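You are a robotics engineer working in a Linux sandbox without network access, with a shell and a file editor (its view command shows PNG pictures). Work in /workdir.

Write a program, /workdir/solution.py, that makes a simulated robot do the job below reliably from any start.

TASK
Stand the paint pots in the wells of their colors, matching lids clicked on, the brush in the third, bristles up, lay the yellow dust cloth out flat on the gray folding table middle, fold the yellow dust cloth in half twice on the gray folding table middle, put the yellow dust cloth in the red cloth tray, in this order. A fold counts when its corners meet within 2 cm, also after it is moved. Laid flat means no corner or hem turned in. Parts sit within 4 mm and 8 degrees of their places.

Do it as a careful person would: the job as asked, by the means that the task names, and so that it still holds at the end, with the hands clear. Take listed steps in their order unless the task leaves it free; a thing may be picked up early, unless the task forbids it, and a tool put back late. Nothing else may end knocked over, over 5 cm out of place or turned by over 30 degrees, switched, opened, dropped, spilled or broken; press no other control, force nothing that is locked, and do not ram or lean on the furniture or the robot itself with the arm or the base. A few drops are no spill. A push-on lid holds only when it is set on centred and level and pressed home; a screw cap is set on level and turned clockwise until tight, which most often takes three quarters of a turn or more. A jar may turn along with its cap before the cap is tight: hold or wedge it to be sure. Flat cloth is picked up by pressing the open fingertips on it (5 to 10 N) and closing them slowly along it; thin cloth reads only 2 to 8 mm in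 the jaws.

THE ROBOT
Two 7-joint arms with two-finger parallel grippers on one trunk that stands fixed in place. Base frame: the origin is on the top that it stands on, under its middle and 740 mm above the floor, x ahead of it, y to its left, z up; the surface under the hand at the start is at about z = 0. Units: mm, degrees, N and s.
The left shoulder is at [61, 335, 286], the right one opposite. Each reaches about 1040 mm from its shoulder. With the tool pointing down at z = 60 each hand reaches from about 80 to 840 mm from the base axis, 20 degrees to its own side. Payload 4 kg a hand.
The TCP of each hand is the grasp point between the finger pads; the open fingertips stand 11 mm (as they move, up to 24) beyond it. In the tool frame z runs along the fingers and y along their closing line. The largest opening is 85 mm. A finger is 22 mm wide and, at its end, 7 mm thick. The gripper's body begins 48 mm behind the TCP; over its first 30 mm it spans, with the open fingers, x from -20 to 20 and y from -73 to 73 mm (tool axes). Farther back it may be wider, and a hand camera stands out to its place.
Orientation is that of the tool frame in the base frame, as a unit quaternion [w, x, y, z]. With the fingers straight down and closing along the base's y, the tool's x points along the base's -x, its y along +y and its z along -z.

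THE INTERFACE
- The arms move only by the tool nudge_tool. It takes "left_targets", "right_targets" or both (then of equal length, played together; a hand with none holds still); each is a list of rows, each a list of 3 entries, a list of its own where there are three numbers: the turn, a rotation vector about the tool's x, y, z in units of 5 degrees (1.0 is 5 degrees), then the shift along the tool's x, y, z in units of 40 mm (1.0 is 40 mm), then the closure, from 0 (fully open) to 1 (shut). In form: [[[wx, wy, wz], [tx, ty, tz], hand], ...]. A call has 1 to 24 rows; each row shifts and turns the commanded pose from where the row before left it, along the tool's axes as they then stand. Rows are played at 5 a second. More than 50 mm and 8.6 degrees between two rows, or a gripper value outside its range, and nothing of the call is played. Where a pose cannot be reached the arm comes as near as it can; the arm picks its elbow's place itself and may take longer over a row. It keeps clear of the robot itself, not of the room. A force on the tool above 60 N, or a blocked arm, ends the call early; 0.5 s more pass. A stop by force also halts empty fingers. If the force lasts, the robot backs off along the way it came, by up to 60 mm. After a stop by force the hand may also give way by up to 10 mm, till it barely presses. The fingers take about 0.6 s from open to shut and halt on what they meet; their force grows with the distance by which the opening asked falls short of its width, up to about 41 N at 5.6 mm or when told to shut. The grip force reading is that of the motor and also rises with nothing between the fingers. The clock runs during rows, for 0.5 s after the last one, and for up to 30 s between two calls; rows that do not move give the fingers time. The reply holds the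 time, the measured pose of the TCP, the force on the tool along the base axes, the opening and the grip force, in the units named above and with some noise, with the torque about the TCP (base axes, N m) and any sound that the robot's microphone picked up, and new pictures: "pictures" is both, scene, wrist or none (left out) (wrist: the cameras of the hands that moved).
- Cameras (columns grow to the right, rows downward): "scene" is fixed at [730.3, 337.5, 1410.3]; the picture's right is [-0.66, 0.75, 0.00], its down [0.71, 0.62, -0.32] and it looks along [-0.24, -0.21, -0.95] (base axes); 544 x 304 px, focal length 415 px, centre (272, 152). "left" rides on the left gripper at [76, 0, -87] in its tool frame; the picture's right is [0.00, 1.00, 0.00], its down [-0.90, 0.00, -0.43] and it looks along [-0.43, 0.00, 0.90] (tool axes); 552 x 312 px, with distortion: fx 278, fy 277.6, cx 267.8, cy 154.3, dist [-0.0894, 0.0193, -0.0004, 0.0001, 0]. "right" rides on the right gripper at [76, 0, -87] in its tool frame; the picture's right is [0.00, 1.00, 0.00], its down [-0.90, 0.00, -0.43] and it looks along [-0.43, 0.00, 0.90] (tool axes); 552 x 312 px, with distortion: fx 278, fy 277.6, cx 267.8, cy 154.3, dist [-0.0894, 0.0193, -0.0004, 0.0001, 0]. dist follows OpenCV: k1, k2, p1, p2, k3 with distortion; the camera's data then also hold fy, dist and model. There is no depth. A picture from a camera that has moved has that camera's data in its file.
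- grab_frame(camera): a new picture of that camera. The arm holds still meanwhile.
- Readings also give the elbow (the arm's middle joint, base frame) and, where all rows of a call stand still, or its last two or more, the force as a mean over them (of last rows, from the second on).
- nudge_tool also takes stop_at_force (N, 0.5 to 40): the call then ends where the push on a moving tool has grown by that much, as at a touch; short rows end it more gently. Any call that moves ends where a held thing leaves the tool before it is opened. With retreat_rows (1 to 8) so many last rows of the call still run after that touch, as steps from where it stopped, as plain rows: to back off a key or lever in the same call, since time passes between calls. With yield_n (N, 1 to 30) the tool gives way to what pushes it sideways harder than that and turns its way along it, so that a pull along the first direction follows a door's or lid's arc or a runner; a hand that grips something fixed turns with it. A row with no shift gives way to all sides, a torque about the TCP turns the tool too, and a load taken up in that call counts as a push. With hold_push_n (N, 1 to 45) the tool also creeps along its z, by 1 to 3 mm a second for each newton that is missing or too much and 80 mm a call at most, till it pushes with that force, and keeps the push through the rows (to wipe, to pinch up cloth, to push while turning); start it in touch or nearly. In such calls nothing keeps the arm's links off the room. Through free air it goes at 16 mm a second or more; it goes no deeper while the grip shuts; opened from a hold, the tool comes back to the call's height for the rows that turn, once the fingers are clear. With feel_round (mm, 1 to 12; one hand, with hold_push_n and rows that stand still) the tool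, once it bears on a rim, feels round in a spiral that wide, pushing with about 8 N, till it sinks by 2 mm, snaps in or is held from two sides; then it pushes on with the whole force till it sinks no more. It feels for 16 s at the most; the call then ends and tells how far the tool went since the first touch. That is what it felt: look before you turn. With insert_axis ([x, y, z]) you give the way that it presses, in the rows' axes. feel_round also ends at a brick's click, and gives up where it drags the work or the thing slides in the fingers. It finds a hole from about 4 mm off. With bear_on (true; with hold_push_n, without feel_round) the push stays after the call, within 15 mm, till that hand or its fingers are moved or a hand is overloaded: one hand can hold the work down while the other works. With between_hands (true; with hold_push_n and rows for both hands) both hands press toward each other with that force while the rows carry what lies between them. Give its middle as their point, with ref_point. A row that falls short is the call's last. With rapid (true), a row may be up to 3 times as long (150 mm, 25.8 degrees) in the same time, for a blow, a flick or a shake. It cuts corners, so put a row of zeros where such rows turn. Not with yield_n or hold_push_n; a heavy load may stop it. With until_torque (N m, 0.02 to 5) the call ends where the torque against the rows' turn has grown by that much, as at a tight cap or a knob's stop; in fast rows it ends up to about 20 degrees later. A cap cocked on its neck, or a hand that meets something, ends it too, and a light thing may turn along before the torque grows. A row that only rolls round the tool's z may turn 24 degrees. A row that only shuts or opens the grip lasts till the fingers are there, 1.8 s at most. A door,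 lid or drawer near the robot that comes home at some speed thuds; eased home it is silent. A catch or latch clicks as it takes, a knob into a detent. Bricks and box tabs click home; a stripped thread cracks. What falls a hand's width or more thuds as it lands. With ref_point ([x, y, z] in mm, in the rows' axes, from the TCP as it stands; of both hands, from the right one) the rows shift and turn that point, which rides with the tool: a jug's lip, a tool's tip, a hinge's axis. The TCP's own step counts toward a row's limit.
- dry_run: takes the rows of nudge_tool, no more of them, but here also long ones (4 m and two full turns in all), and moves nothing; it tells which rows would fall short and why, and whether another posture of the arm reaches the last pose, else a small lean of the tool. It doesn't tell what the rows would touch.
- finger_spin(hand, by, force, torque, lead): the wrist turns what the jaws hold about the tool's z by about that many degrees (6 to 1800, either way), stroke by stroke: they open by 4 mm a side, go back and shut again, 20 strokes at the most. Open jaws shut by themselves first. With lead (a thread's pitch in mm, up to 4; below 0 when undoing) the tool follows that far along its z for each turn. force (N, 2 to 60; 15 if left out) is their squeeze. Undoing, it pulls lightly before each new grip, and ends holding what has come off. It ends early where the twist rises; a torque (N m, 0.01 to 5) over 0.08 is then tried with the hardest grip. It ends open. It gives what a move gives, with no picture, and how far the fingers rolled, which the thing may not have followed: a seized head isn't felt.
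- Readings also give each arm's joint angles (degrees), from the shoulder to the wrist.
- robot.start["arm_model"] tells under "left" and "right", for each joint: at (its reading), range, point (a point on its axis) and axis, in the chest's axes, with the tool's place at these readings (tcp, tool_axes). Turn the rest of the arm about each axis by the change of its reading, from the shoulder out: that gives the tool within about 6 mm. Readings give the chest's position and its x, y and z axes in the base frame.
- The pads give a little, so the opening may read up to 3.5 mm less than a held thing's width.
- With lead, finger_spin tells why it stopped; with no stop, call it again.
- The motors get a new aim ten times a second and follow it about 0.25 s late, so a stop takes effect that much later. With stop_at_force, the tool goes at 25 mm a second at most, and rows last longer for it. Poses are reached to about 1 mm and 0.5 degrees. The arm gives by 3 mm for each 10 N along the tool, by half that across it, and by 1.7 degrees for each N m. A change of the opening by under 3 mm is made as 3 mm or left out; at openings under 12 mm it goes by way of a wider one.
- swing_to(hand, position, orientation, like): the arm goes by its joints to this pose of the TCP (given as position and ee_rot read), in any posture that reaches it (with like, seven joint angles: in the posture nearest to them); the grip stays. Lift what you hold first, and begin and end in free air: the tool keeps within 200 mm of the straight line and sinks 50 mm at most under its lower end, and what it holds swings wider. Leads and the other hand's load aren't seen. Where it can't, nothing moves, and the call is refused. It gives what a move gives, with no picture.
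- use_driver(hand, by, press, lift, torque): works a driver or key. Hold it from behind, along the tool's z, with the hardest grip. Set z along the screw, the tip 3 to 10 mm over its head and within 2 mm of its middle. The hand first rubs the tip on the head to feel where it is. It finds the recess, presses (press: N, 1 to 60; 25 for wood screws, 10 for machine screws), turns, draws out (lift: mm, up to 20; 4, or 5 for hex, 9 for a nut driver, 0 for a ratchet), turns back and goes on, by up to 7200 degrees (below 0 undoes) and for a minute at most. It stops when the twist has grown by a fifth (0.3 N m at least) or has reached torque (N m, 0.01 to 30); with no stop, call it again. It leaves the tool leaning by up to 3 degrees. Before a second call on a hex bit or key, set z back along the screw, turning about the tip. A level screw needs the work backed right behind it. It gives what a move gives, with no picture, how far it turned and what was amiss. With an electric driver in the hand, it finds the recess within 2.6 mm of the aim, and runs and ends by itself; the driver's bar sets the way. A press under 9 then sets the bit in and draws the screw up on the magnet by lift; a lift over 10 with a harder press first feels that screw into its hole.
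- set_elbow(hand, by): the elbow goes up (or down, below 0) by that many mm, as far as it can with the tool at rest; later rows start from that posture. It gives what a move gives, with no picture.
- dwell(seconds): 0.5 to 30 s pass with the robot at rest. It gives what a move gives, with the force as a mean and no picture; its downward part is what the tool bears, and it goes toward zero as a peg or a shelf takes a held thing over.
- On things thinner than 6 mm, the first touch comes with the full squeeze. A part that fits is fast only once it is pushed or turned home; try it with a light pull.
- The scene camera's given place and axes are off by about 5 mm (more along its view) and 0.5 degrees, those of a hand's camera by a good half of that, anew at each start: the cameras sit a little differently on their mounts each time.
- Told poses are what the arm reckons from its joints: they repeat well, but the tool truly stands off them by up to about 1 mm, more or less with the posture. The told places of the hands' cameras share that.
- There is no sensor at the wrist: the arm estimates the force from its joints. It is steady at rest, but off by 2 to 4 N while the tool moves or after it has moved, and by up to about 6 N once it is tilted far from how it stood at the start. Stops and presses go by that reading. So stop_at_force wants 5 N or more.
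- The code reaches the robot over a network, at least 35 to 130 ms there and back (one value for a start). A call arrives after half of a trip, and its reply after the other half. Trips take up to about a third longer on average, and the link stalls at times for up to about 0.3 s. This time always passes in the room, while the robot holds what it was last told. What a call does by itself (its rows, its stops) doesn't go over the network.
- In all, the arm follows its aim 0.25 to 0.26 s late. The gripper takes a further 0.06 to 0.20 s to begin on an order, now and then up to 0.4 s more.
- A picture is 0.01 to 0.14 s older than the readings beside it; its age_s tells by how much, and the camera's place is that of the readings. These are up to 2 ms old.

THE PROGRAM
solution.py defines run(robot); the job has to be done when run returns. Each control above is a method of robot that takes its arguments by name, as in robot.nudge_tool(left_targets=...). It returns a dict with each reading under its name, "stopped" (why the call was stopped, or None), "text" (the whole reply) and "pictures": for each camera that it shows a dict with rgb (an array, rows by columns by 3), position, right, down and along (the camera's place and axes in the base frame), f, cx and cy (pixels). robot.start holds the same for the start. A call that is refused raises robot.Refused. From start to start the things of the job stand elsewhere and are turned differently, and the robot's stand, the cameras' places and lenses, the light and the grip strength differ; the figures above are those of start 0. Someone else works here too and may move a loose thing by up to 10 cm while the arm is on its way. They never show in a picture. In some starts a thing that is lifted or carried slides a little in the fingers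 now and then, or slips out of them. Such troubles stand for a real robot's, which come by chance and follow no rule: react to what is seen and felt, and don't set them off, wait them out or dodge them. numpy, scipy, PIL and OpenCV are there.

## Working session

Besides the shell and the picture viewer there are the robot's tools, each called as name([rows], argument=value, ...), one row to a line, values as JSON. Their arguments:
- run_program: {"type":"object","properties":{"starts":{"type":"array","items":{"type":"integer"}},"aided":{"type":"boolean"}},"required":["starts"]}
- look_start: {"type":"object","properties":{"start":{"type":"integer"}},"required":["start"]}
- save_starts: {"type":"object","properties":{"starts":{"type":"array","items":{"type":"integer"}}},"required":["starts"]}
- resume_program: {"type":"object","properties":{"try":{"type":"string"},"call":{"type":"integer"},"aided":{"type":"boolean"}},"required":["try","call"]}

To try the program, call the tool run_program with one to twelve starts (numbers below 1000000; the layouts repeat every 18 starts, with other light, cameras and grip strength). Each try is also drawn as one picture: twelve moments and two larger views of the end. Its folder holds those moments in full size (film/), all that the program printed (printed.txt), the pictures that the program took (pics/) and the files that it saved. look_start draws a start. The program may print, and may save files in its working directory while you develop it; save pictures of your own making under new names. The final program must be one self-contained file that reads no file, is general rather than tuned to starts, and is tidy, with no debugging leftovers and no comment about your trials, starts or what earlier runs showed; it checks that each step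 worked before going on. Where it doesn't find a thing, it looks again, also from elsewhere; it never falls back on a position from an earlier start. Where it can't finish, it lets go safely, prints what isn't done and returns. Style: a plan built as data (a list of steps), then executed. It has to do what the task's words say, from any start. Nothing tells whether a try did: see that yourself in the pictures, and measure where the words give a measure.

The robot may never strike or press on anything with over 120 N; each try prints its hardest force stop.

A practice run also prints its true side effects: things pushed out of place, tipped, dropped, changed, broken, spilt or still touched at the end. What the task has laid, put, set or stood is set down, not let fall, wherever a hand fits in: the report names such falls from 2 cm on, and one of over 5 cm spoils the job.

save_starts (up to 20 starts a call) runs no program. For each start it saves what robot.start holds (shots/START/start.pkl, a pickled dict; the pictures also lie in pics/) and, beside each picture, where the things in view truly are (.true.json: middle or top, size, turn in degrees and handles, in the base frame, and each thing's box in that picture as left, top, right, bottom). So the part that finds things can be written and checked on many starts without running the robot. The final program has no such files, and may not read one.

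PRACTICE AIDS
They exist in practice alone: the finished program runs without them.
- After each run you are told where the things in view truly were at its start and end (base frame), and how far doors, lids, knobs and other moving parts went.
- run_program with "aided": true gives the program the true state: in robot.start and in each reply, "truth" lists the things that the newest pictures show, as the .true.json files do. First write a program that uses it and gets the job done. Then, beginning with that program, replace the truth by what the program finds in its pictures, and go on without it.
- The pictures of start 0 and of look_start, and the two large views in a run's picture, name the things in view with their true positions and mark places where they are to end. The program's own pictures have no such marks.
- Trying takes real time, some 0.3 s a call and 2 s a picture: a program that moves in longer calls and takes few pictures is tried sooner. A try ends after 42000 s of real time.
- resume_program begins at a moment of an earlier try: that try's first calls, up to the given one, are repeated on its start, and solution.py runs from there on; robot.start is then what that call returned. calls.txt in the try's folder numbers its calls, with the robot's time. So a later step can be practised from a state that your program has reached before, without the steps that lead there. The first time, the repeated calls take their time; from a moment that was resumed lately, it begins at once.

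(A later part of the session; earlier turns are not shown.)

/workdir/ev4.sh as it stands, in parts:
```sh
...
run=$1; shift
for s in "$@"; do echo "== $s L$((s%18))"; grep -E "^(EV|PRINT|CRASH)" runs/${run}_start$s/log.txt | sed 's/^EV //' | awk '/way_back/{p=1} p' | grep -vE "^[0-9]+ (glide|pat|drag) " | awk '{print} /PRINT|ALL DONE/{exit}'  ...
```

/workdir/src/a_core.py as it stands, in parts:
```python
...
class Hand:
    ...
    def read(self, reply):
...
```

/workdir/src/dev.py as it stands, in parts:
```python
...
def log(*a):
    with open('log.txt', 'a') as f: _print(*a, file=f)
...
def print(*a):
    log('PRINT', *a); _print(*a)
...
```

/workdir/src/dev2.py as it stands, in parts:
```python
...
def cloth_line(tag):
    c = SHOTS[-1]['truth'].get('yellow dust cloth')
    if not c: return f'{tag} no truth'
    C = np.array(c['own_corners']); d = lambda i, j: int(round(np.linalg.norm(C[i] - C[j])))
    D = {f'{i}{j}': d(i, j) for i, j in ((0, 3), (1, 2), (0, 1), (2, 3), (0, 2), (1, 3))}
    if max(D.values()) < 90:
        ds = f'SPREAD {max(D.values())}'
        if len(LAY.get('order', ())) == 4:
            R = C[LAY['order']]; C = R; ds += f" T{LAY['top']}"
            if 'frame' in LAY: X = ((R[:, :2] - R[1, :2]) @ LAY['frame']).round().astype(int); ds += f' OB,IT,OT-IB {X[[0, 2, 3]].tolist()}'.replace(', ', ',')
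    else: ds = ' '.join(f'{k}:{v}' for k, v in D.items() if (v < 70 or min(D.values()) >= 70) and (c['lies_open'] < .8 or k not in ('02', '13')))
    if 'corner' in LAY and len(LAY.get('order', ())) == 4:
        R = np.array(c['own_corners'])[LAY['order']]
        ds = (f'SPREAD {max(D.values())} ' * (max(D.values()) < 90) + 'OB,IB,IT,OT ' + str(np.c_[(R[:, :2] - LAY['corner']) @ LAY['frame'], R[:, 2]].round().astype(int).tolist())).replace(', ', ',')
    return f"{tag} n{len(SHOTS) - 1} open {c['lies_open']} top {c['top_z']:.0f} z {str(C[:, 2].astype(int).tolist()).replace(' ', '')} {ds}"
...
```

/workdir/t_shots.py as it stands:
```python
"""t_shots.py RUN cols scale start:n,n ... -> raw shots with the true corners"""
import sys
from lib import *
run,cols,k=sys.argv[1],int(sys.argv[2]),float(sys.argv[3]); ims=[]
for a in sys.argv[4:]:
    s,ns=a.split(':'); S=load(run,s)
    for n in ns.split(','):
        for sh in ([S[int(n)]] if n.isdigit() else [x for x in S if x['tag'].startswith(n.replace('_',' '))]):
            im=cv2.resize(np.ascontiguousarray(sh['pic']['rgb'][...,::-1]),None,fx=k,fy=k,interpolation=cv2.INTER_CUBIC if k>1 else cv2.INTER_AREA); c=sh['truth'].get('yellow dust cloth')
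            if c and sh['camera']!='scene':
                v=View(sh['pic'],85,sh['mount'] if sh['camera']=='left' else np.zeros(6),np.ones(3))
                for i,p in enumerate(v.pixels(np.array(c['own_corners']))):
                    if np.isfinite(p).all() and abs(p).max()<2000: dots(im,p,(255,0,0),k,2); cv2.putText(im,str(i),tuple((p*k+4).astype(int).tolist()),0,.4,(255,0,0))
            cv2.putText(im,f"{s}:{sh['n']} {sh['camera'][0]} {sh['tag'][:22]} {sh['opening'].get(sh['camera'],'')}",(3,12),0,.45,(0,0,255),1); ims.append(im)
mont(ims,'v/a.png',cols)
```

View /workdir/v/a.png

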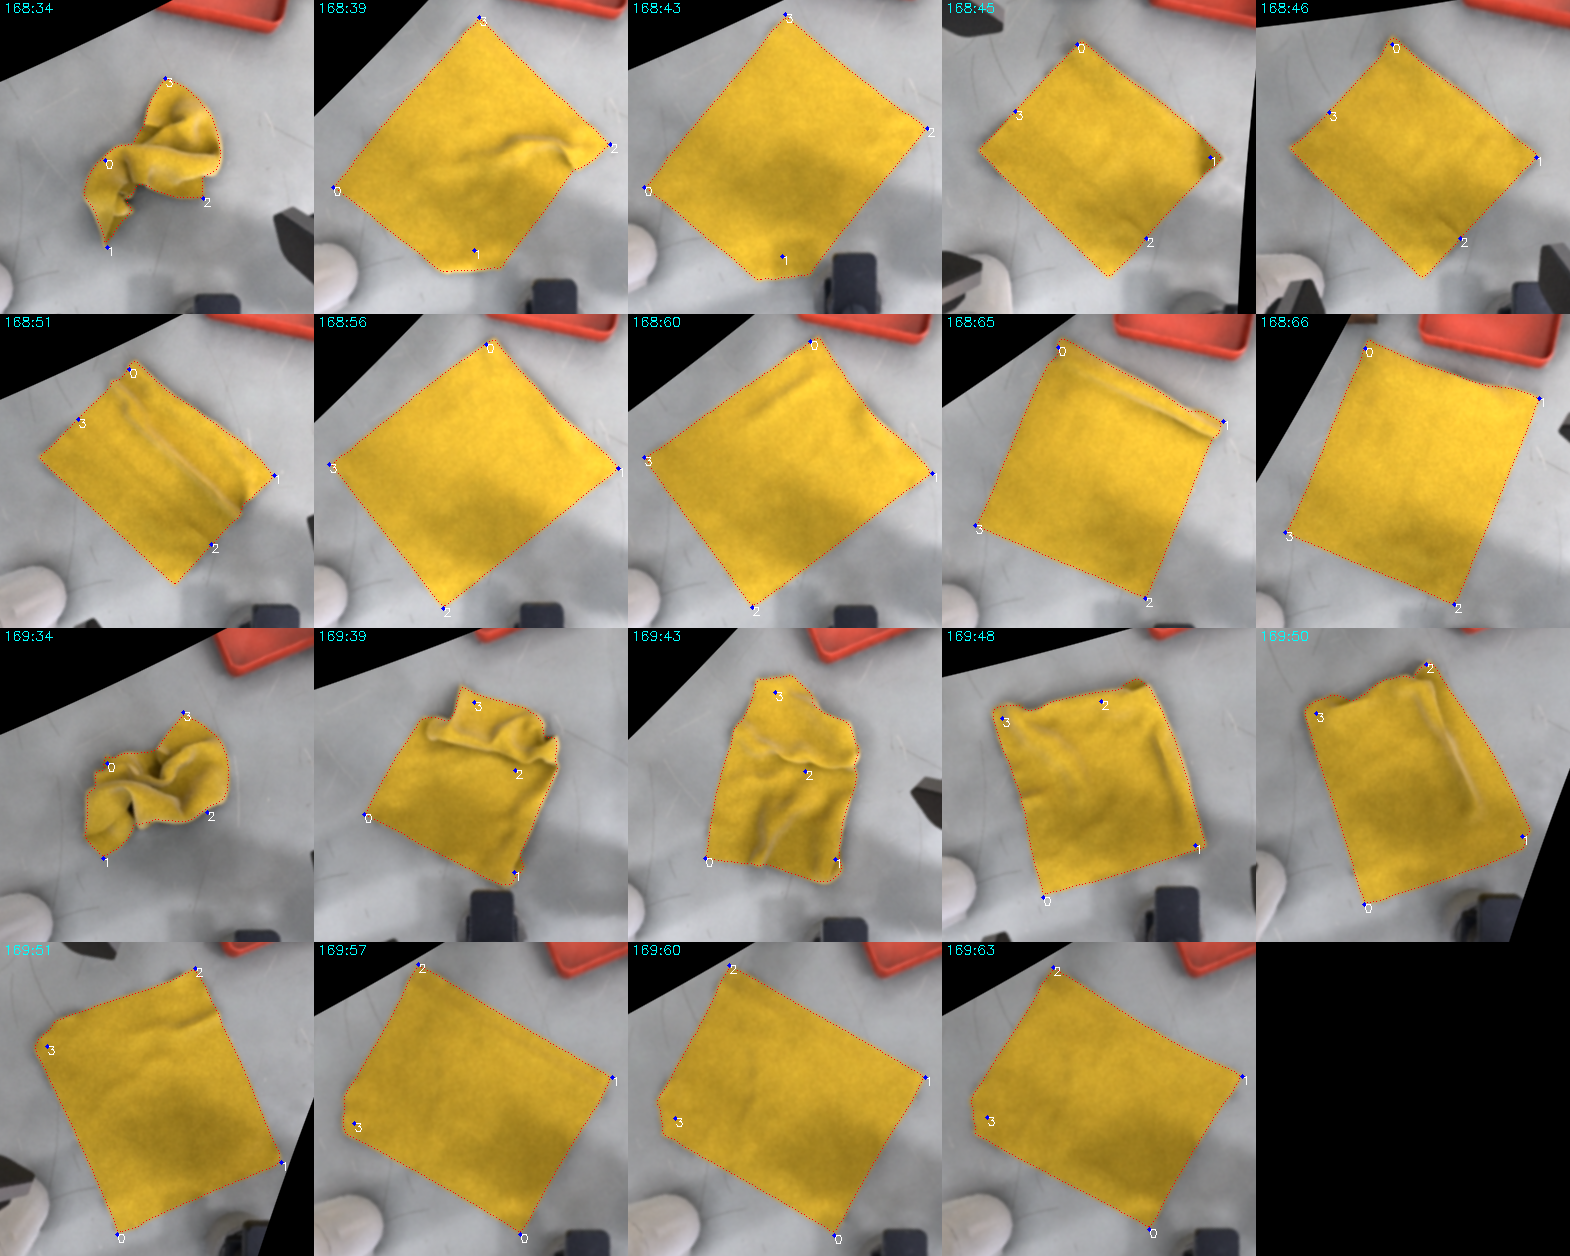

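```bash
cd /workdir && for r in 022 024 025 026 027 028 030 031; do for d in runs/${r}_start*; do grep -E "^(EV|PRINT)" $d/log.txt 2>/dev/null | awk -v d=${d#runs/} '/ see .*SPREAD|ALL DONE|stow|in stow|tray|four layers|second fold is not/{print d, $0}' | sed -E 's/_start/\//; s/EV //; s/ open [0-9.]+ top/ t/; s/OB,IT,OT-IB //; s/ +\|/|/' ; done; done | grep -E "^0(28|30|31)" | cut -c1-170
```

```text
028/100 655 see [171,132,160,146] w3.0 c11.3| n68 t 34 z [1,4,6,6] SPREAD 24 T[2, 3] [[7,-6],[-1,1],[22,-8]]
028/100 PRINT fold the cloth in half again: the second fold is not true
028/100 665 see [172,130,157,146] w2.3 c10.5| n70 t 34 z [1,4,6,6] SPREAD 24 T[2, 3] [[7,-6],[-1,1],[22,-8]]
028/101 351 see [167,137,171,139] w1.4 c8.3| n49 t 24 z [1,1,4,8] SPREAD 13 T[0, 1] [[6,-5],[-5,-4],[-4,-1]]
028/101 377 see [169,131,169,144] w1.4 c4.0| n51 t 26 z [-2,1,3,7] SPREAD 14 T[0, 1]
028/101 392 see [166,131,171,144] w1.3 c4.3| n52 t 26 z [-9,-2,-2,3] SPREAD 16 T[0, 1]
028/101 stow [70.4]| n53 t 26 z [-9,-2,-2,3] SPREAD 16 T[0, 1]
028/101 stow [3.9]| n54 t 26 z [9,10,13,14] SPREAD 14 T[0, 1]
028/101 stow [3.9]| n57 t 33 z [25,26,31,31] SPREAD 16 T[0, 1]
028/101 stow [32.4]| n58 t 35 z [25,29,35,35] SPREAD 19 T[0, 1]
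028/101 428 see [172,142,167,134] w2.9 c9.3| n59 t 33 z [5,6,10,13] SPREAD 15 T[0, 1]
028/101 428 ALL DONE| n59 t 33 z [5,6,10,13] SPREAD 15 T[0, 1]
028/101 435 see [169,142,169,133] w2.7 c9.3| n61 t 33 z [5,6,10,13] SPREAD 15 T[0, 1]
028/101 484 see [165,136,169,136] w3.4 c10.6| n65 t 33 z [5,6,9,12] SPREAD 19 T[0, 1]
028/101 522 see [169,129,165,134] w2.5 c10.3| n68 t 33 z [5,7,10,11] SPREAD 31 T[0, 1]
028/101 1193 see [173,146,170,140] w1.1 c3.7| n111 t 21 z [1,7,9,8] SPREAD 17 T[0, 1] [[13,-8],[-2,-5],[3,-6]]
028/103 879 see [176,139,164,151] w1.3 c10.0| n95 t 24 z [5,4,5,7] SPREAD 22 T[0, 1] [[19,-11],[14,-1],[20,1]]
028/103 PRINT fold the cloth in half again: the second fold is not true
028/103 888 see [177,138,163,150] w1.4 c11.4| n97 t 24 z [5,4,5,7] SPREAD 22 T[0, 1] [[19,-11],[14,-1],[20,1]]
028/103 1173 see [173,131,163,148] w1.9 c6.5| n119 t 30 z [4,5,4,5] SPREAD 17 T[0, 1] [[8,-1],[-7,8],[-2,7]]
028/104 524 see [173,129,172,158] w7.1 c19.5| n62 t 30 z [1,4,5,5] SPREAD 42 T[2, 3] [[10,-3],[-24,21],[-3,13]]
028/104 PRINT fold the cloth in half again: the second fold is not true
028/104 533 see [173,125,170,158] w7.6 c20.8| n64 t 30 z [1,4,5,5] SPREAD 42 T[2, 3] [[10,-3],[-24,21],[-3,13]]
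028/104 847 see [164,141,172,161] w2.6 c7.4| n86 t 23 z [1,1,5,6] SPREAD 35 T[2, 3] [[10,-4],[-17,7],[16,-5]]
028/104 PRINT fold the cloth in half again: the second fold is not true
028/104 857 see [167,138,168,161] w1.4 c9.3| n88 t 23 z [1,1,5,6] SPREAD 35 T[2, 3] [[10,-4],[-17,7],[16,-5]]
028/106 679 see [167,143,161,145] w4.9 c5.9| n67 t 39 z [1,1,3,24] SPREAD 50 T[2, 3] [[11,-6],[-1,5],[18,37]]
028/106 705 see [168,140,161,145] w3.2 c5.5| n69 t 33 z [-1,1,3,13] SPREAD 41 T[2, 3]
028/106 721 see [166,140,161,146] w3.2 c5.9| n70 t 33 z [-5,0,3,13] SPREAD 41 T[2, 3]
028/106 stow [69.5]| n71 t 33 z [-5,0,3,13] SPREAD 41 T[2, 3]
028/106 stow [3.1]| n72 t 32 z [8,9,9,13] SPREAD 34 T[2, 3]
028/106 stow [2.7]| n75 t 61 z [22,27,25,1] 12:10 01:10 02:18
028/106 stow [31.5]| n76 t 59 z [26,32,25,1] 12:18 01:11 02:25
028/106 PRINT put the cloth in the tray: the cloth does not lie folded in the tray
028/107 370 see [166,135,172,142] w2.5 c7.2| n48 t 27 z [2,3,9,9] SPREAD 11 T[0, 1] [[7,-3],[-1,0],[4,-1]]
028/107 399 see [170,139,169,143] w1.9 c9.3| n50 t 26 z [2,3,9,9] SPREAD 11 T[0, 1]
028/107 414 see [169,138,170,143] w2.1 c9.2| n51 t 26 z [-8,-1,5,5] SPREAD 15 T[0, 1]
028/107 430 see [170,138,169,142] w2.0 c10.0| n53 t 26 z [-10,-1,4,5] SPREAD 16 T[0, 1]
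028/107 448 see [169,138,169,142] w2.0 c9.7| n55 t 26 z [-11,-2,3,4] SPREAD 16 T[0, 1]
028/107 stow [70.5]| n56 t 26 z [-11,-2,3,4] SPREAD 16 T[0, 1]
028/107 stow [4.3]| n57 t 26 z [10,12,14,15] SPREAD 11 T[0, 1]
028/107 stow [4.1]| n60 t 36 z [30,32,34,36] SPREAD 8 T[0, 1]
028/107 stow [32.4]| n61 t 38 z [30,32,36,38] SPREAD 10 T[0, 1]
028/107 479 see [167,139,172,137] w1.8 c12.3| n62 t 34 z [5,7,11,12] SPREAD 9 T[0, 1]
028/107 PRINT put the cloth in the tray: the cloth does not lie folded in the tray
028/107 486 see [170,138,170,135] w3.5 c12.6| n64 t 34 z [5,7,11,12] SPREAD 9 T[0, 1]
028/109 598 see [168,142,164,139] w2.5 c3.1| n69 t 22 z [1,4,5,9] SPREAD 17 T[2, 3] [[8,-4],[-4,-5],[-4,3]]
028/109 626 see [170,143,164,141] w2.4 c3.1| n71 t 22 z [-1,3,4,7] SPREAD 15 T[2, 3]
028/109 640 see [168,143,164,140] w2.4 c2.5| n72 t 22 z [-9,-1,-1,5] SPREAD 19 T[2, 3]
028/109 stow [70.4]| n73 t 22 z [-9,-1,-1,5] SPREAD 19 T[2, 3]
028/109 stow [4.0]| n74 t 22 z [10,12,15,16] SPREAD 15 T[2, 3]
028/109 stow [4.0]| n77 t 37 z [27,31,37,36] SPREAD 13 T[2, 3]
028/109 stow [32.0]| n78 t 40 z [28,32,39,40] SPREAD 14 T[2, 3]
028/109 671 see [165,142,170,132] w2.2 c4.3| n79 t 36 z [5,8,9,12] SPREAD 10 T[2, 3]
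028/109 671 ALL DONE| n79 t 36 z [5,8,9,12] SPREAD 10 T[2, 3]
028/109 676 see [168,141,166,129] w1.8 c4.2| n81 t 36 z [5,8,9,12] SPREAD 10 T[2, 3]
028/109 974 see [167,141,169,137] w7.0 c4.6| n103 t 33 z [1,1,1,3] SPREAD 20 T[2, 3] [[13,-2],[-3,3],[-6,4]]
028/109 1002 see [168,143,168,137] w5.6 c6.8| n105 t 32 z [-2,0,1,2] SPREAD 19 T[2, 3]
028/109 1018 see [167,144,166,134] w6.0 c6.7| n107 t 29 z [-5,-3,-2,-1] SPREAD 20 T[2, 3]
028/109 stow [70.4]| n108 t 29 z [-5,-3,-2,-1] SPREAD 20 T[2, 3]
028/109 stow [3.5]| n109 t 29 z [8,11,12,14] SPREAD 21 T[2, 3]
028/109 PRINT put the cloth in the tray: a corner of the folded cloth is not in the fingers
028/109 1060 see [145,112,152,137] w19.1 c37.0| n113 t 57 z [54,49,47,45] SPREAD 36 T[2, 3]
028/97 568 see [170,145,169,144] w1.1 c5.4| n62 t 19 z [1,1,2,3] SPREAD 10 T[0, 1] [[8,-6],[2,-2],[6,-5]]
028/97 596 see [172,145,167,144] w1.2 c5.2| n64 t 18 z [0,0,2,2] SPREAD 9 T[0, 1]
028/97 614 see [170,144,168,144] w1.2 c5.6| n66 t 18 z [-14,-6,-5,-5] SPREAD 12 T[0, 1]
028/97 stow [69.1]| n67 t 18 z [-14,-6,-5,-5] SPREAD 12 T[0, 1]
028/97 stow [4.3]| n68 t 18 z [7,11,12,14] SPREAD 15 T[0, 1]
028/97 stow [4.3]| n71 t 33 z [22,30,30,33] SPREAD 13 T[0, 1]
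028/97 stow [32.5]| n72 t 37 z [26,34,34,37] SPREAD 12 T[0, 1]
028/97 648 see [166,138,171,141] w2.6 c5.9| n73 t 23 z [5,5,8,8] SPREAD 10 T[0, 1]
028/97 648 ALL DONE| n73 t 23 z [5,5,8,8] SPREAD 10 T[0, 1]
028/97 655 see [166,136,170,141] w2.5 c7.3| n75 t 23 z [5,5,8,8] SPREAD 10 T[0, 1]
028/97 1052 see [166,143,170,143] w0.9 c2.6| n104 t 19 z [1,1,2,4] SPREAD 18 T[0, 1] [[13,-3],[-5,-1],[-3,1]]
028/97 1082 see [168,142,169,145] w1.6 c2.9| n106 t 18 z [-1,-2,-1,1] SPREAD 17 T[0, 1]
028/97 1098 see [167,142,169,145] w1.3 c5.1| n107 t 18 z [-11,-6,-6,-3] SPREAD 18 T[0, 1]
028/97 stow [69.1]| n108 t 18 z [-11,-6,-6,-3] SPREAD 18 T[0, 1]
028/97 stow [5.3]| n109 t 18 z [5,8,11,13] SPREAD 21 T[0, 1]
028/97 stow [4.0]| n112 t 30 z [20,26,30,30] SPREAD 19 T[0, 1]
028/97 stow [32.5]| n113 t 35 z [23,30,34,35] SPREAD 20 T[0, 1]
028/97 1140 see [167,140,170,145] w1.2 c5.6| n114 t 20 z [5,5,6,9] SPREAD 12 T[0, 1]
028/97 1140 ALL DONE| n114 t 20 z [5,5,6,9] SPREAD 12 T[0, 1]
028/98 485 see [169,138,166,143] w1.2 c5.1| n59 t 28 z [1,1,2,4] SPREAD 16 T[0, 1] [[13,-5],[-2,-8],[-2,-5]]
028/98 513 see [172,140,166,143] w1.4 c3.5| n61 t 19 z [0,1,0,2] SPREAD 16 T[0, 1]
028/98 530 see [170,140,167,143] w2.3 c3.5| n62 t 19 z [-9,-3,-4,-3] SPREAD 17 T[0, 1]
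028/98 stow [70.4]| n63 t 19 z [-9,-3,-4,-3] SPREAD 17 T[0, 1]
028/98 stow [4.3]| n64 t 18 z [6,9,12,14] SPREAD 20 T[0, 1]
028/98 stow [4.0]| n67 t 36 z [22,27,34,36] SPREAD 19 T[0, 1]
028/98 stow [31.6]| n68 t 39 z [24,30,37,39] SPREAD 21 T[0, 1]
028/98 560 see [163,144,171,143] w1.6 c3.7| n69 t 21 z [5,5,7,9] SPREAD 11 T[0, 1]
028/98 560 ALL DONE| n69 t 21 z [5,5,7,9] SPREAD 11 T[0, 1]
028/98 568 see [165,141,168,142] w1.9 c4.8| n71 t 21 z [5,5,7,9] SPREAD 11 T[0, 1]
028/98 984 see [168,141,169,143] w0.9 c4.8| n104 t 19 z [2,1,3,4] SPREAD 13 T[0, 1] [[11,-6],[-1,-6],[-2,-5]]
028/98 1012 see [170,143,168,143] w1.0 c5.3| n106 t 18 z [1,0,2,4] SPREAD 13 T[0, 1]
028/98 1028 see [164,142,167,144] w1.6 c5.0| n107 t 18 z [-14,-9,-9,-5] SPREAD 16 T[0, 1]
028/98 stow [70.4]| n108 t 18 z [-14,-9,-9,-5] SPREAD 16 T[0, 1]
028/98 stow [4.3]| n109 t 18 z [8,11,13,16] SPREAD 19 T[0, 1]
028/98 stow [4.7]| n112 t 38 z [26,31,35,38] SPREAD 19 T[0, 1]
028/98 stow [32.5]| n113 t 41 z [27,34,38,41] SPREAD 18 T[0, 1]
028/98 1059 see [170,140,171,144] w1.3 c3.6| n114 t 22 z [7,6,7,11] SPREAD 14 T[0, 1]
028/98 1059 ALL DONE| n114 t 22 z [7,6,7,11] SPREAD 14 T[0, 1]
028/99 479 see [171,143,168,142] w1.5 c5.8| n61 t 23 z [2,3,5,7] SPREAD 11 T[0, 1] [[8,-4],[-1,-9],[8,-7]]
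028/99 508 see [176,143,164,143] w2.1 c7.1| n64 t 21 z [1,3,5,6] SPREAD 11 T[0, 1]
028/99 527 see [176,142,165,143] w2.9 c7.0| n66 t 21 z [-3,1,2,4] SPREAD 12 T[0, 1]
028/99 stow [71.1]| n67 t 21 z [-3,1,2,4] SPREAD 12 T[0, 1]
028/99 stow [4.2]| n68 t 21 z [9,10,13,13] SPREAD 12 T[0, 1]
028/99 stow [4.2]| n71 t 33 z [24,26,33,30] SPREAD 10 T[0, 1]
028/99 stow [31.9]| n72 t 33 z [24,25,32,32] SPREAD 12 T[0, 1]
028/99 558 see [162,143,175,136] w2.8 c5.2| n73 t 33 z [5,6,8,10] SPREAD 10 T[0, 1]
028/99 558 ALL DONE| n73 t 33 z [5,6,8,10] SPREAD 10 T[0, 1]
028/99 564 see [166,142,173,132] w3.6 c7.0| n75 t 33 z [5,6,8,10] SPREAD 10 T[0, 1]
028/99 965 see [169,139,172,147] w2.6 c8.9| n104 t 27 z [1,1,7,19] SPREAD 24 T[0, 1] [[9,-5],[-2,3],[15,-2]]
028/99 994 see [157,131,163,140] w3.8 c5.8| n106 t 29 z [1,1,9,13] SPREAD 20 T[0, 1]
028/99 stow [71.1]| n107 t 29 z [1,1,9,13] SPREAD 20 T[0, 1]
028/99 stow [0.0]| n108 t 29 z [4,5,10,4] SPREAD 21 T[0, 1]
028/99 PRINT put the cloth in the tray: the fingers missed the folded cloth
028/99 1022 see [158,127,161,140] w2.2 c6.1| n110 t 29 z [1,1,9,9] SPREAD 19 T[0, 1]
030/124 734 see [168,144,171,133] w3.9 c8.9| n68 t 30 z [1,1,2,5] SPREAD 15 T[2, 3] [[11,-3],[-4,-1],[-1,-1]]
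030/124 764 see [168,144,168,134] w2.4 c6.2| n71 t 31 z [0,1,2,5] SPREAD 13 T[2, 3]
030/124 780 see [168,145,167,134] w2.6 c5.9| n73 t 30 z [-3,0,2,6] SPREAD 14 T[2, 3]
030/124 stow [69.9]| n74 t 30 z [-3,0,2,6] SPREAD 14 T[2, 3]
030/124 stow [3.5]| n75 t 30 z [9,10,13,14] SPREAD 15 T[2, 3]
030/124 stow [3.5]| n76 t 33 z [25,27,32,33] SPREAD 14 T[2, 3]
030/124 stow [31.9]| n77 t 37 z [25,34,36,37] SPREAD 15 T[2, 3]
030/124 817 see [168,131,169,141] w2.6 c6.1| n79 t 32 z [5,8,10,12] SPREAD 11 T[2, 3]
030/124 817 ALL DONE| n79 t 32 z [5,8,10,12] SPREAD 11 T[2, 3]
030/124 824 see [167,132,169,140] w2.9 c5.8| n81 t 32 z [5,8,10,12] SPREAD 11 T[2, 3]
030/124 853 see [168,132,169,140] w2.7 c5.5| n83 t 30 z [5,7,9,10] SPREAD 12 T[2, 3]
030/131 581 see [165,139,174,155] w0.9 c17.0| n63 t 22 z [1,3,2,5] SPREAD 33 T[2, 3] [[27,-19],[18,-21],[23,-17]]
030/131 PRINT fold the cloth in half again: the second fold is not true
030/131 591 see [167,138,174,156] w0.8 c17.9| n65 t 22 z [1,3,2,5] SPREAD 33 T[2, 3] [[27,-19],[18,-21],[23,-17]]
030/136 365 see [169,127,164,161] w2.6 c13.4| n48 t 30 z [3,2,2,6] SPREAD 31 T[0, 1] [[27,-16],[11,-11],[16,-1]]
030/136 PRINT fold the cloth in half again: the second fold is not true
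030/136 375 see [169,126,164,160] w3.1 c14.1| n50 t 30 z [3,2,2,6] SPREAD 31 T[0, 1] [[27,-16],[11,-11],[16,-1]]
030/136 407 see [173,125,165,160] w3.0 c14.2| n52 t 29 z [4,2,2,6] SPREAD 31 T[0, 1] [[26,-16],[10,-12],[16,-1]]
030/136 440 see [174,125,166,161] w3.1 c13.0| n54 t 29 z [3,2,2,6] SPREAD 31 T[0, 1] [[26,-16],[10,-12],[20,-10]]
030/137 420 see [182,136,163,144] w2.3 c12.1| n54 t 28 z [1,2,3,8] SPREAD 24 T[0, 1] [[9,-5],[-4,13],[-6,12]]
030/137 PRINT fold the cloth in half again: the second fold is not true
030/137 429 see [183,135,162,142] w1.9 c13.1| n56 t 28 z [1,2,3,8] SPREAD 24 T[0, 1] [[9,-5],[-4,13],[-6,12]]
030/139 406 see [177,140,170,167] w7.8 c10.3| n49 t 20 z [1,1,5,7] SPREAD 35 T[0, 1] [[33,-11],[21,-1],[25,2]]
030/139 PRINT fold the cloth in half again: the second fold is not true
030/139 416 see [178,139,168,166] w8.1 c12.0| n51 t 20 z [1,1,5,7] SPREAD 35 T[0, 1] [[33,-11],[21,-1],[25,2]]
030/139 446 see [175,141,171,164] w9.1 c11.5| n53 t 20 z [1,1,5,7] SPREAD 36 T[0, 1] [[33,-12],[22,-2],[26,0]]
030/139 476 see [172,143,169,155] w8.5 c11.9| n55 t 25 z [1,1,5,7] SPREAD 36 T[0, 1] [[33,-15],[25,-5],[33,-7]]
031/140 417 see [176,140,167,148] w2.6 c8.9| n53 t 25 z [1,2,4,5] SPREAD 19 T[0, 1] [[7,-3],[-4,-4],[14,-10]]
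031/140 PRINT fold the cloth in half again: the second fold is not true
031/140 425 see [177,139,166,146] w1.8 c10.3| n55 t 25 z [1,2,4,5] SPREAD 19 T[0, 1] [[7,-3],[-4,-4],[14,-10]]
031/142 556 see [168,143,168,146] w1.8 c3.3| n58 t 17 z [2,6,7,8] SPREAD 14 T[0, 1] [[13,-6],[3,-4],[9,-4]]
031/142 584 see [170,142,167,146] w1.6 c3.5| n60 t 17 z [2,7,7,8] SPREAD 14 T[0, 1]
031/142 599 see [169,142,167,146] w1.4 c4.1| n61 t 16 z [-5,5,5,6] SPREAD 17 T[0, 1]
031/142 614 see [169,142,166,146] w1.8 c4.0| n62 t 16 z [-6,5,5,6] SPREAD 17 T[0, 1]
031/142 stow [70.0]| n63 t 16 z [-6,5,5,6] SPREAD 17 T[0, 1]
031/142 stow [4.8]| n64 t 16 z [7,9,10,12] SPREAD 14 T[0, 1]
031/142 stow [4.4]| n65 t 29 z [24,26,26,29] SPREAD 13 T[0, 1]
031/142 stow [32.4]| n66 t 34 z [29,31,34,34] SPREAD 14 T[0, 1]
031/142 655 see [169,141,166,140] w1.7 c4.7| n68 t 18 z [5,11,11,12] SPREAD 13 T[0, 1]
031/142 655 ALL DONE| n68 t 18 z [5,11,11,12] SPREAD 13 T[0, 1]
031/142 662 see [169,142,166,140] w2.0 c6.6| n70 t 18 z [5,11,11,12] SPREAD 13 T[0, 1]
031/143 791 see [166,139,181,133] w14.5 c4.7| n79 t 35 z [1,1,2,3] SPREAD 69 T[2, 3] [[61,-33],[5,-13],[2,-12]]
031/143 PRINT fold the cloth in half again: the second fold is not true
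031/143 803 see [166,140,182,133] w14.7 c11.2| n81 t 35 z [1,1,2,3] SPREAD 69 T[2, 3] [[61,-33],[5,-13],[2,-12]]
031/143 1129 see [167,140,169,137] w3.2 c2.7| n106 t 25 z [1,2,6,12] SPREAD 23 T[2, 3] [[9,-1],[-10,0],[-10,6]]
031/143 1156 see [168,142,167,136] w2.9 c3.6| n109 t 24 z [-5,-4,3,14] SPREAD 28 T[2, 3]
031/143 1172 see [163,143,169,137] w2.6 c3.3| n110 t 24 z [-20,-16,-10,6] SPREAD 36 T[2, 3]
031/143 stow [71.2]| n111 t 24 z [-20,-16,-10,6] SPREAD 36 T[2, 3]
031/143 stow [4.0]| n112 t 24 z [-1,4,14,15] SPREAD 40 T[2, 3]
031/143 stow [4.0]| n113 t 39 z [5,16,39,38] SPREAD 37 T[2, 3]
031/143 stow [31.9]| n114 t 41 z [6,18,39,41] SPREAD 37 T[2, 3]
031/144 728 see [178,136,164,143] w3.8 c10.5| n71 t 30 z [1,1,1,9] SPREAD 23 T[0, 1] [[8,-5],[5,-13],[17,-14]]
031/144 PRINT fold the cloth in half again: the second fold is not true
031/144 738 see [179,135,162,142] w2.1 c9.0| n73 t 30 z [1,1,1,9] SPREAD 23 T[0, 1] [[8,-5],[5,-13],[17,-14]]
031/144 1072 see [164,133,173,143] w4.6 c11.4| n97 t 31 z [2,1,2,13] SPREAD 23 T[0, 1] [[22,-8],[13,-6],[10,-7]]
031/144 PRINT fold the cloth in half again: the second fold is not true
031/144 1082 see [164,129,170,143] w4.7 c12.3| n99 t 31 z [2,1,2,13] SPREAD 23 T[0, 1] [[22,-8],[13,-6],[10,-7]]
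031/147 699 see [172,142,169,142] w2.2 c8.2| n77 t 29 z [1,2,2,9] SPREAD 15 T[0, 1] [[10,0],[-1,-9],[11,-4]]
031/147 726 see [172,142,167,146] w1.9 c6.7| n79 t 23 z [1,2,2,10] SPREAD 16 T[0, 1]
031/147 741 see [169,142,169,146] w1.3 c6.6| n80 t 22 z [-10,-5,-7,5] SPREAD 17 T[0, 1]
031/147 stow [70.0]| n81 t 22 z [-10,-5,-7,5] SPREAD 17 T[0, 1]
031/147 stow [4.5]| n82 t 22 z [7,10,12,12] SPREAD 15 T[0, 1]
031/147 stow [4.5]| n83 t 37 z [21,31,37,30] SPREAD 17 T[0, 1]
031/147 stow [32.5]| n84 t 40 z [25,34,40,18] SPREAD 30 T[0, 1]
031/147 777 see [170,147,164,138] w2.2 c6.2| n86 t 29 z [5,5,6,11] SPREAD 33 T[0, 1]
031/147 777 ALL DONE| n86 t 29 z [5,5,6,11] SPREAD 33 T[0, 1]
031/147 783 see [168,148,164,137] w2.3 c6.7| n88 t 29 z [5,5,6,11] SPREAD 33 T[0, 1]
031/147 828 see [168,142,169,142] w4.1 c14.3| n92 t 40 z [5,5,6,8] SPREAD 63 T[0, 1]
```

```bash
cd /workdir && cat > t_hv2.py <<'E'
import re,glob
rows=[]
for run in ('028','030','031','032'):
  for d in sorted(glob.glob(f'runs/{run}_start*')):
    try: L=[l for l in open(d+'/log.txt').read().split('\n') if l.startswith(('EV','PRINT'))]
    except: continue
    for i,l in enumerate(L):
        if 'pinch F1' in l:
            out=[]; res='?'
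            for m in L[i+1:i+16]:
                if 'PRINT' in m: res='X '+m.split(': ')[-1][4:14]; break
                if 'pinch F2' in m or ' drag ' in m: res='ok'; break
                if ' pinch ' in m: break
                if ' see ' in m:
                    a,b=m.split('|'); out.append(' '.join(a.split()[3:])+' '+' '.join(x for x in b.split() if re.fullmatch(r'\d\d:\d+',x))+' t'+b.split('top ')[1].split()[0])
            if out: rows.append((res,f"{run[1:]}/{d.split('start')[1]} "+' => '.join(out[:2])))
for r in sorted(rows): print(r[0][:3],r[1])
E
python3 t_hv2.py
```

```text
? 28/100 [278,167,276,170] w2.2 c3.3 03:2 12:2 t8 => [277,167,277,167] w1.8 c2.9 03:2 12:2 t7
? 28/108 [273,168,277,169] w0.9 c3.0 03:4 12:6 t12
? 30/125 [278,170,275,167] w2.5 c3.1 03:4 12:2 t11
? 30/126 [277,170,272,168] w4.8 c5.7 03:9 12:3 t14
? 32/168 [275,256,272,226] w4.3 c6.5 03:137 12:157 01:264 23:273 02:309 13:301 t31 => [275,254,274,228] w3.0 c7.7 03:139 12:167 01:274 23:273 02:309 13:318 t17
X f 28/100 [277,169,278,168] w0.9 c4.1 03:11 12:5 t15 => [278,170,278,164] w0.9 c4.0 03:11 12:4 t15
X f 28/103 [287,171,279,166] w1.0 c5.4 03:13 12:8 t14
X f 28/105 [280,169,273,171] w0.8 c3.7 03:6 12:7 t13 => [280,167,273,168] w0.8 c2.5 03:5 12:7 t8
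X f 28/105 [282,171,277,170] w1.9 c8.9 03:5 12:10 t17 => [282,173,277,167] w1.5 c8.6 03:5 12:10 t14
X f 28/107 [272,162,273,168] w3.3 c8.6 03:5 12:20 t24 => [272,166,277,164] w4.9 c10.5 03:6 12:20 t15
X f 28/107 [282,167,272,171] w1.8 c4.7 03:3 12:11 t15 => [282,164,273,166] w1.3 c4.3 03:3 12:12 t8
X f 30/125 [281,170,275,170] w2.0 c2.7 03:3 12:12 t15 => [281,167,275,167] w1.7 c2.7 03:3 12:11 t11
X f 30/126 [285,170,277,164] w2.2 c9.5 03:13 12:11 t19
X f 30/130 [281,167,274,169] w1.0 c3.6 03:5 12:14 t13 => [281,164,275,165] w1.7 c2.8 03:5 12:14 t8
X f 30/135 [279,167,276,167] w0.7 c1.8 03:3 12:5 t6 => [280,167,276,167] w0.7 c2.3 03:3 12:4 t6
X f 30/136 [279,170,272,168] w1.5 c3.7 03:7 12:7 t15 => [279,171,273,163] w2.0 c2.4 03:7 12:8 t9
X f 31/140 [276,170,276,168] w1.5 c4.3 03:35 12:10 t15 => [276,170,276,165] w1.7 c4.6 03:34 12:10 t15
X f 31/145 [280,165,270,169] w3.7 c3.9 03:12 12:6 t10 => [271,169,281,166] w2.3 c3.8 03:12 12:6 t9
X f 31/146 [274,172,276,168] w3.0 c4.4 03:8 12:6 t13 => [272,169,278,163] w2.8 c3.5 03:9 12:5 t9
X f 31/146 [284,170,277,170] w3.5 c13.4 03:10 12:14 t23
X f 31/149 [283,170,276,169] w2.9 c6.1 03:7 12:11 t17 => [282,169,276,165] w0.7 c4.6 03:6 12:12 t12
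X f 31/149 [286,169,277,170] w3.2 c14.2 03:10 12:15 t19
X f 32/162 [283,169,275,170] w1.6 c6.5 03:8 12:9 t17 => [283,170,276,169] w0.9 c4.7 03:7 12:9 t10
X f 32/177 [279,170,275,165] w2.0 c3.3 03:5 12:3 t13 => [279,169,275,163] w1.2 c3.1 03:5 12:3 t9
ok 28/100 [274,170,276,169] w1.9 c3.9 03:3 12:4 t13 => [274,167,276,165] w1.6 c3.1 03:3 12:4 t6
ok 28/100 [278,170,275,166] w3.6 c3.9 03:9 12:5 t13 => [279,166,275,164] w2.4 c2.1 03:10 12:5 t8
ok 28/101 [277,173,271,166] w3.9 c7.3 03:12 12:4 t19 => [276,172,275,169] w2.3 c4.6 03:12 12:3 t15
ok 28/101 [278,172,274,166] w1.4 c5.6 03:4 12:8 t12 => [278,167,274,165] w1.2 c5.6 03:4 12:8 t8
ok 28/103 [278,165,276,168] w2.9 c3.2 03:3 12:3 t15 => [278,166,278,167] w2.7 c3.2 03:2 12:3 t10
ok 28/103 [278,170,276,170] w1.5 c4.0 03:3 12:6 t18 => [278,168,276,166] w1.4 c3.5 03:2 12:6 t10
ok 28/104 [276,168,277,171] w2.5 c3.5 03:9 12:6 t16 => [275,168,278,166] w1.8 c3.1 03:8 12:6 t10
ok 28/104 [280,169,275,168] w1.3 c5.7 03:7 12:4 t17 => [278,166,276,165] w1.4 c3.2 03:7 12:5 t10
ok 28/106 [277,166,275,168] w2.7 c3.0 03:13 12:5 t16 => [277,166,276,167] w1.6 c2.5 03:13 12:5 t12
ok 28/107 [276,171,273,167] w2.3 c5.8 03:2 12:5 t14 => [276,167,275,166] w1.9 c4.8 03:3 12:5 t6
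ok 28/108 [275,168,268,169] w2.0 c3.7 03:6 12:10 t17 => [275,169,272,166] w2.5 c2.4 03:5 12:11 t12
ok 28/109 [275,167,275,170] w2.8 c4.2 03:3 12:7 t10 => [275,164,276,167] w3.3 c4.3 03:3 12:7 t9
ok 28/109 [275,170,276,168] w1.0 c3.7 03:2 12:6 t14 => [276,167,275,166] w1.0 c3.6 03:2 12:6 t6
ok 28/109 [276,166,276,168] w1.7 c2.6 03:4 12:5 t9 => [276,167,276,164] w1.3 c2.5 03:4 12:5 t9
ok 28/97 [275,169,278,169] w1.2 c4.4 03:6 12:4 t13 => [275,166,277,166] w0.8 c1.8 03:6 12:5 t8
ok 28/97 [277,171,276,167] w1.7 c3.7 03:8 12:3 t15 => [277,169,275,165] w1.9 c3.2 03:8 12:3 t8
ok 28/98 [273,170,277,169] w1.5 c2.4 03:3 12:6 t14 => [273,168,277,167] w1.6 c2.1 03:4 12:5 t9
ok 28/98 [279,167,277,167] w2.1 c3.3 03:3 12:3 t10 => [279,166,277,166] w0.7 c2.4 03:3 12:3 t6
ok 28/99 [277,168,275,167] w2.1 c3.9 03:5 12:12 t14 => [277,165,276,166] w1.6 c4.1 03:4 12:12 t11
ok 28/99 [278,172,273,168] w2.1 c5.5 03:2 12:6 t12 => [277,167,273,165] w2.1 c4.9 03:2 12:7 t6
ok 30/123 [277,171,274,165] w1.4 c2.4 03:8 12:4 t13 => [277,167,275,165] w1.2 c2.1 03:8 12:4 t7
ok 30/124 [276,169,276,170] w1.3 c3.8 03:2 12:2 t12 => [276,166,275,167] w1.1 c4.2 03:2 12:2 t11
ok 30/125 [278,171,277,166] w1.8 c3.3 03:6 12:3 t12 => [277,166,276,167] w1.1 c3.3 03:4 12:4 t7
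ok 30/125 [279,165,277,171] w2.9 c3.8 03:3 12:4 t8 => [278,166,277,168] w1.2 c2.0 03:5 12:4 t7
ok 30/128 [274,170,276,169] w1.8 c9.9 03:1 12:4 t19 => [273,167,277,166] w1.9 c5.2 03:2 12:4 t7
ok 30/130 [275,166,277,165] w1.8 c2.6 03:5 12:5 t9 => [275,166,277,164] w1.2 c2.3 03:5 12:5 t6
ok 30/131 [278,164,277,167] w1.1 c5.7 03:4 12:3 t15 => [278,166,276,170] w1.3 c5.8 03:4 12:3 t12
ok 30/135 [275,170,272,170] w1.5 c4.9 03:3 12:2 t14 => [275,168,273,169] w1.4 c4.4 03:3 12:2 t8
ok 30/136 [275,166,277,163] w1.3 c2.1 03:6 12:3 t12 => [275,166,277,163] w1.3 c1.8 03:6 12:3 t12
ok 30/136 [275,168,275,169] w1.5 c2.8 03:6 12:4 t10 => [275,166,276,165] w1.8 c1.9 03:6 12:5 t6
ok 30/137 [275,166,274,170] w3.0 c3.0 03:5 12:6 t12 => [276,167,273,166] w1.8 c3.0 03:4 12:5 t12
ok 30/137 [279,169,275,169] w1.8 c4.3 03:9 12:6 t12 => [279,165,275,165] w2.0 c2.5 03:9 12:5 t7
ok 30/139 [273,170,276,168] w1.5 c4.2 03:6 12:4 t14 => [273,166,276,164] w2.0 c3.2 03:5 12:5 t9
ok 31/140 [275,165,274,169] w4.1 c4.2 03:3 12:5 t10 => [276,166,275,164] w1.7 c3.4 03:3 12:5 t7
ok 31/142 [277,171,275,168] w2.2 c4.4 03:5 12:4 t13 => [277,167,275,165] w2.3 c3.5 03:5 12:4 t7
ok 31/143 [274,166,276,164] w3.2 c4.0 03:8 12:9 t18 => [277,167,275,167] w3.0 c3.9 03:8 12:8 t14
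ok 31/143 [275,167,275,165] w2.2 c2.7 03:7 12:7 t8 => [275,167,276,164] w1.2 c2.0 03:8 12:6 t8
ok 31/143 [278,168,274,168] w2.0 c3.5 03:11 12:13 t13 => [278,166,275,168] w1.7 c3.3 03:11 12:13 t13
ok 31/144 [279,166,274,167] w3.2 c3.8 03:5 12:3 t7 => [278,165,275,167] w2.5 c3.3 03:5 12:3 t7
ok 31/144 [279,170,276,171] w2.0 c3.5 03:6 12:6 t12 => [280,167,275,167] w2.3 c3.3 03:5 12:6 t7
ok 31/145 [279,170,275,169] w1.6 c4.6 03:2 12:8 t14 => [279,167,276,167] w1.9 c4.0 03:2 12:8 t7
ok 31/147 [278,164,276,165] w2.3 c3.4 03:2 12:16 t18 => [277,166,276,164] w2.0 c2.7 03:1 12:15 t18
ok 31/148 [273,168,276,167] w2.2 c2.9 03:12 12:2 t12 => [274,166,276,164] w2.2 c2.7 03:12 12:2 t12
ok 31/148 [277,169,275,169] w1.6 c3.5 03:6 12:5 t14 => [277,166,275,166] w1.6 c2.9 03:6 12:4 t7
ok 32/162 [274,167,279,168] w4.1 c7.7 03:10 12:9 t17 => [277,166,278,167] w3.2 c5.3 03:9 12:8 t10
ok 32/163 [277,170,275,168] w1.5 c4.4 03:3 12:5 t13 => [277,167,275,166] w1.5 c4.3 03:3 12:5 t6
ok 32/164 [272,171,275,165] w1.8 c4.1 03:3 12:3 t10 => [272,167,275,166] w1.0 c4.0 03:3 12:3 t7
ok 32/165 [277,166,272,169] w2.3 c3.5 03:4 12:6 t8 => [277,166,274,166] w1.1 c2.4 03:3 12:6 t8
ok 32/172 [278,170,274,168] w1.8 c3.5 03:4 12:7 t12 => [278,167,274,166] w1.5 c1.9 03:5 12:6 t5
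ok 32/181 [275,169,277,167] w1.2 c6.8 03:1 12:6 t19 => [275,166,277,165] w1.4 c4.2 03:1 12:6 t8
ok 32/186 [277,169,278,168] w1.1 c4.1 03:2 12:7 t13 => [277,166,278,166] w1.2 c3.5 03:2 12:7 t6
ok 32/228 [275,170,274,167] w1.2 c4.3 03:2 12:3 t12 => [275,166,274,165] w1.4 c3.4 03:2 12:4 t6
```

```bash
cd /workdir && grep -n -A22 "SHOT 82 " runs/031_start147/log.txt | grep -v "^.*TEXT \[\]" | cut -c1-220; grep -n -B3 -A14 "SHOT 84 " runs/031_start147/log.txt | cut -c1-220 | tail -12; python3 t_shots.py 031 3 1.0 147:82,83,84,86 142:65,66
```

```text
950:SHOT 82 in stow CLOTH [[412, 519, 7], [410, 526, 12], [402, 529, 12], [400, 523, 10]] open 0.26 top 22.0
951-EV stow [4.5]  | n82 open 0.26 top 22 z [7,10,12,12] SPREAD 15 T[0, 1]
952-[760.5] play_out<_outed<stow rows 39 real 80  
953-     l 437.8 -176.6 259.4 -50.7 -25.0 -20.3 4.0 | err 4.4 0.3 -0.4 0.3 | F 0.6 1.6 2.2 | T -0.05 0.10 -0.19 | q 28 56 -34 41 -4 90 1
954-[764.4] play_out<_outed<stow rows 17 real 41  
955-     l 598.6 -43.2 37.1 -50.8 -19.5 -15.9 4.5 | err -0.1 -0.4 3.3 0.1 | F -1.7 1.5 6.5 | T -0.14 0.18 -0.07 | q 18 76 -29 33 4 84 22
956-SHOT 83 in stow CLOTH [[597, -51, 21], [598, -50, 30], [601, -46, 37], [597, -44, 31]] open 0.25 top 37.0
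957-EV stow [4.5]  | n83 open 0.25 top 37 z [21,31,37,30] SPREAD 17 T[0, 1]
958-[766.0] play_out<_outed<stow rows 5 real 17  
959-     l 588.8 -51.2 40.1 -50.8 -19.2 -15.9 32.5 | err 0.6 0.5 -1.4 0.0 | F 0.2 0.4 1.8 | T 0.07 -0.14 -0.03 | q 18 74 -29 37 4 81 21
960-SHOT 84 in stow CLOTH [[600, -51, 25], [590, -59, 18], [602, -42, 40], [597, -41, 34]] open 0.26 top 40.0
961-EV stow [32.5]  | n84 open 0.26 top 40 z [25,34,40,18] SPREAD 30 T[0, 1]
962-[768.0] play_out<_outed<stow rows 7 real 12  
963-     l 602.1 -38.9 171.3 -50.8 -19.1 -15.9 32.5 | err -0.9 0.6 -0.9 -0.0 | F -0.3 0.5 1.3 | T 0.09 -0.01 0.16 | q 20 69 -29 21 3 100 19
964-[773.0] go<travel<look rows 14 real 8  
965-     l 469.8 -140.1 147.3 35.0 21.0 14.9 85.2 | err 0.0 0.6 -1.5 -0.0 | F 0.5 1.5 -0.1 | T -0.12 -0.19 0.15 | q 72 53 24 60 7 70 -94
966-[774.2] ELBOW  left [ 72.  53.  24.  60.   7.  70. -94.] -> [ 68.  52.  15.  60.  15.  71. -98.]
967-[775.0] look<see<g rows 1 real 2  
968-     l 469.7 -139.9 146.8 35.0 20.9 14.7 85.2 | err -0.1 0.8 -2.0 -0.0 | F -0.7 0.9 0.1 | T -0.08 0.06 -0.01 | q 68 52 15 60 15 71 -98
969-SHOT 85 look<see<g CLOTH [[610, -42, 5], [595, -57, 11], [614, -31, 6], [609, -31, 5]] open 0.26 top 29.0
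970-[776.3] go<travel<look rows 2 real 3  
971-     l 460.8 -143.3 198.8 34.8 20.9 14.7 85.2 | err -0.2 -0.8 0.0 -0.2 | F -1.1 1.2 -0.6 | T -0.08 0.15 0.22 | q 68 49 15 56 15 77 -97
972-[777.1] look<see<g rows 1 real 2  
963-     l 602.1 -38.9 171.3 -50.8 -19.1 -15.9 32.5 | err -0.9 0.6 -0.9 -0.0 | F -0.3 0.5 1.3 | T 0.09 -0.01 0.16 | q 20 69 -29 21 3 100 19
964-[773.0] go<travel<look rows 14 real 8  
965-     l 469.8 -140.1 147.3 35.0 21.0 14.9 85.2 | err 0.0 0.6 -1.5 -0.0 | F 0.5 1.5 -0.1 | T -0.12 -0.19 0.15 | q 72 53 24 60 7 70 -94
966-[774.2] ELBOW  left [ 72.  53.  24.  60.   7.  70. -94.] -> [ 68.  52.  15.  60.  15.  71. -98.]
967-[775.0] look<see<g rows 1 real 2  
968-     l 469.7 -139.9 146.8 35.0 20.9 14.7 85.2 | err -0.1 0.8 -2.0 -0.0 | F -0.7 0.9 0.1 | T -0.08 0.06 -0.01 | q 68 52 15 60 15 71 -98
969-SHOT 85 look<see<g CLOTH [[610, -42, 5], [595, -57, 11], [614, -31, 6], [609, -31, 5]] open 0.26 top 29.0
970-[776.3] go<travel<look rows 2 real 3  
971-     l 460.8 -143.3 198.8 34.8 20.9 14.7 85.2 | err -0.2 -0.8 0.0 -0.2 | F -1.1 1.2 -0.6 | T -0.08 0.15 0.22 | q 68 49 15 56 15 77 -97
972-[777.1] look<see<g rows 1 real 2  
973-     l 461.1 -143.1 198.7 35.0 20.9 14.7 85.2 | err 0.1 -0.6 -0.1 -0.0 | F -0.8 1.1 -1.0 | T -0.13 0.12 0.17 | q 68 50 15 56 15 77 -97
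974-SHOT 86 look<see<g CLOTH [[610, -42, 5], [595, -57, 11], [614, -31, 6], [609, -31, 5]] open 0.26 top 29.0
```

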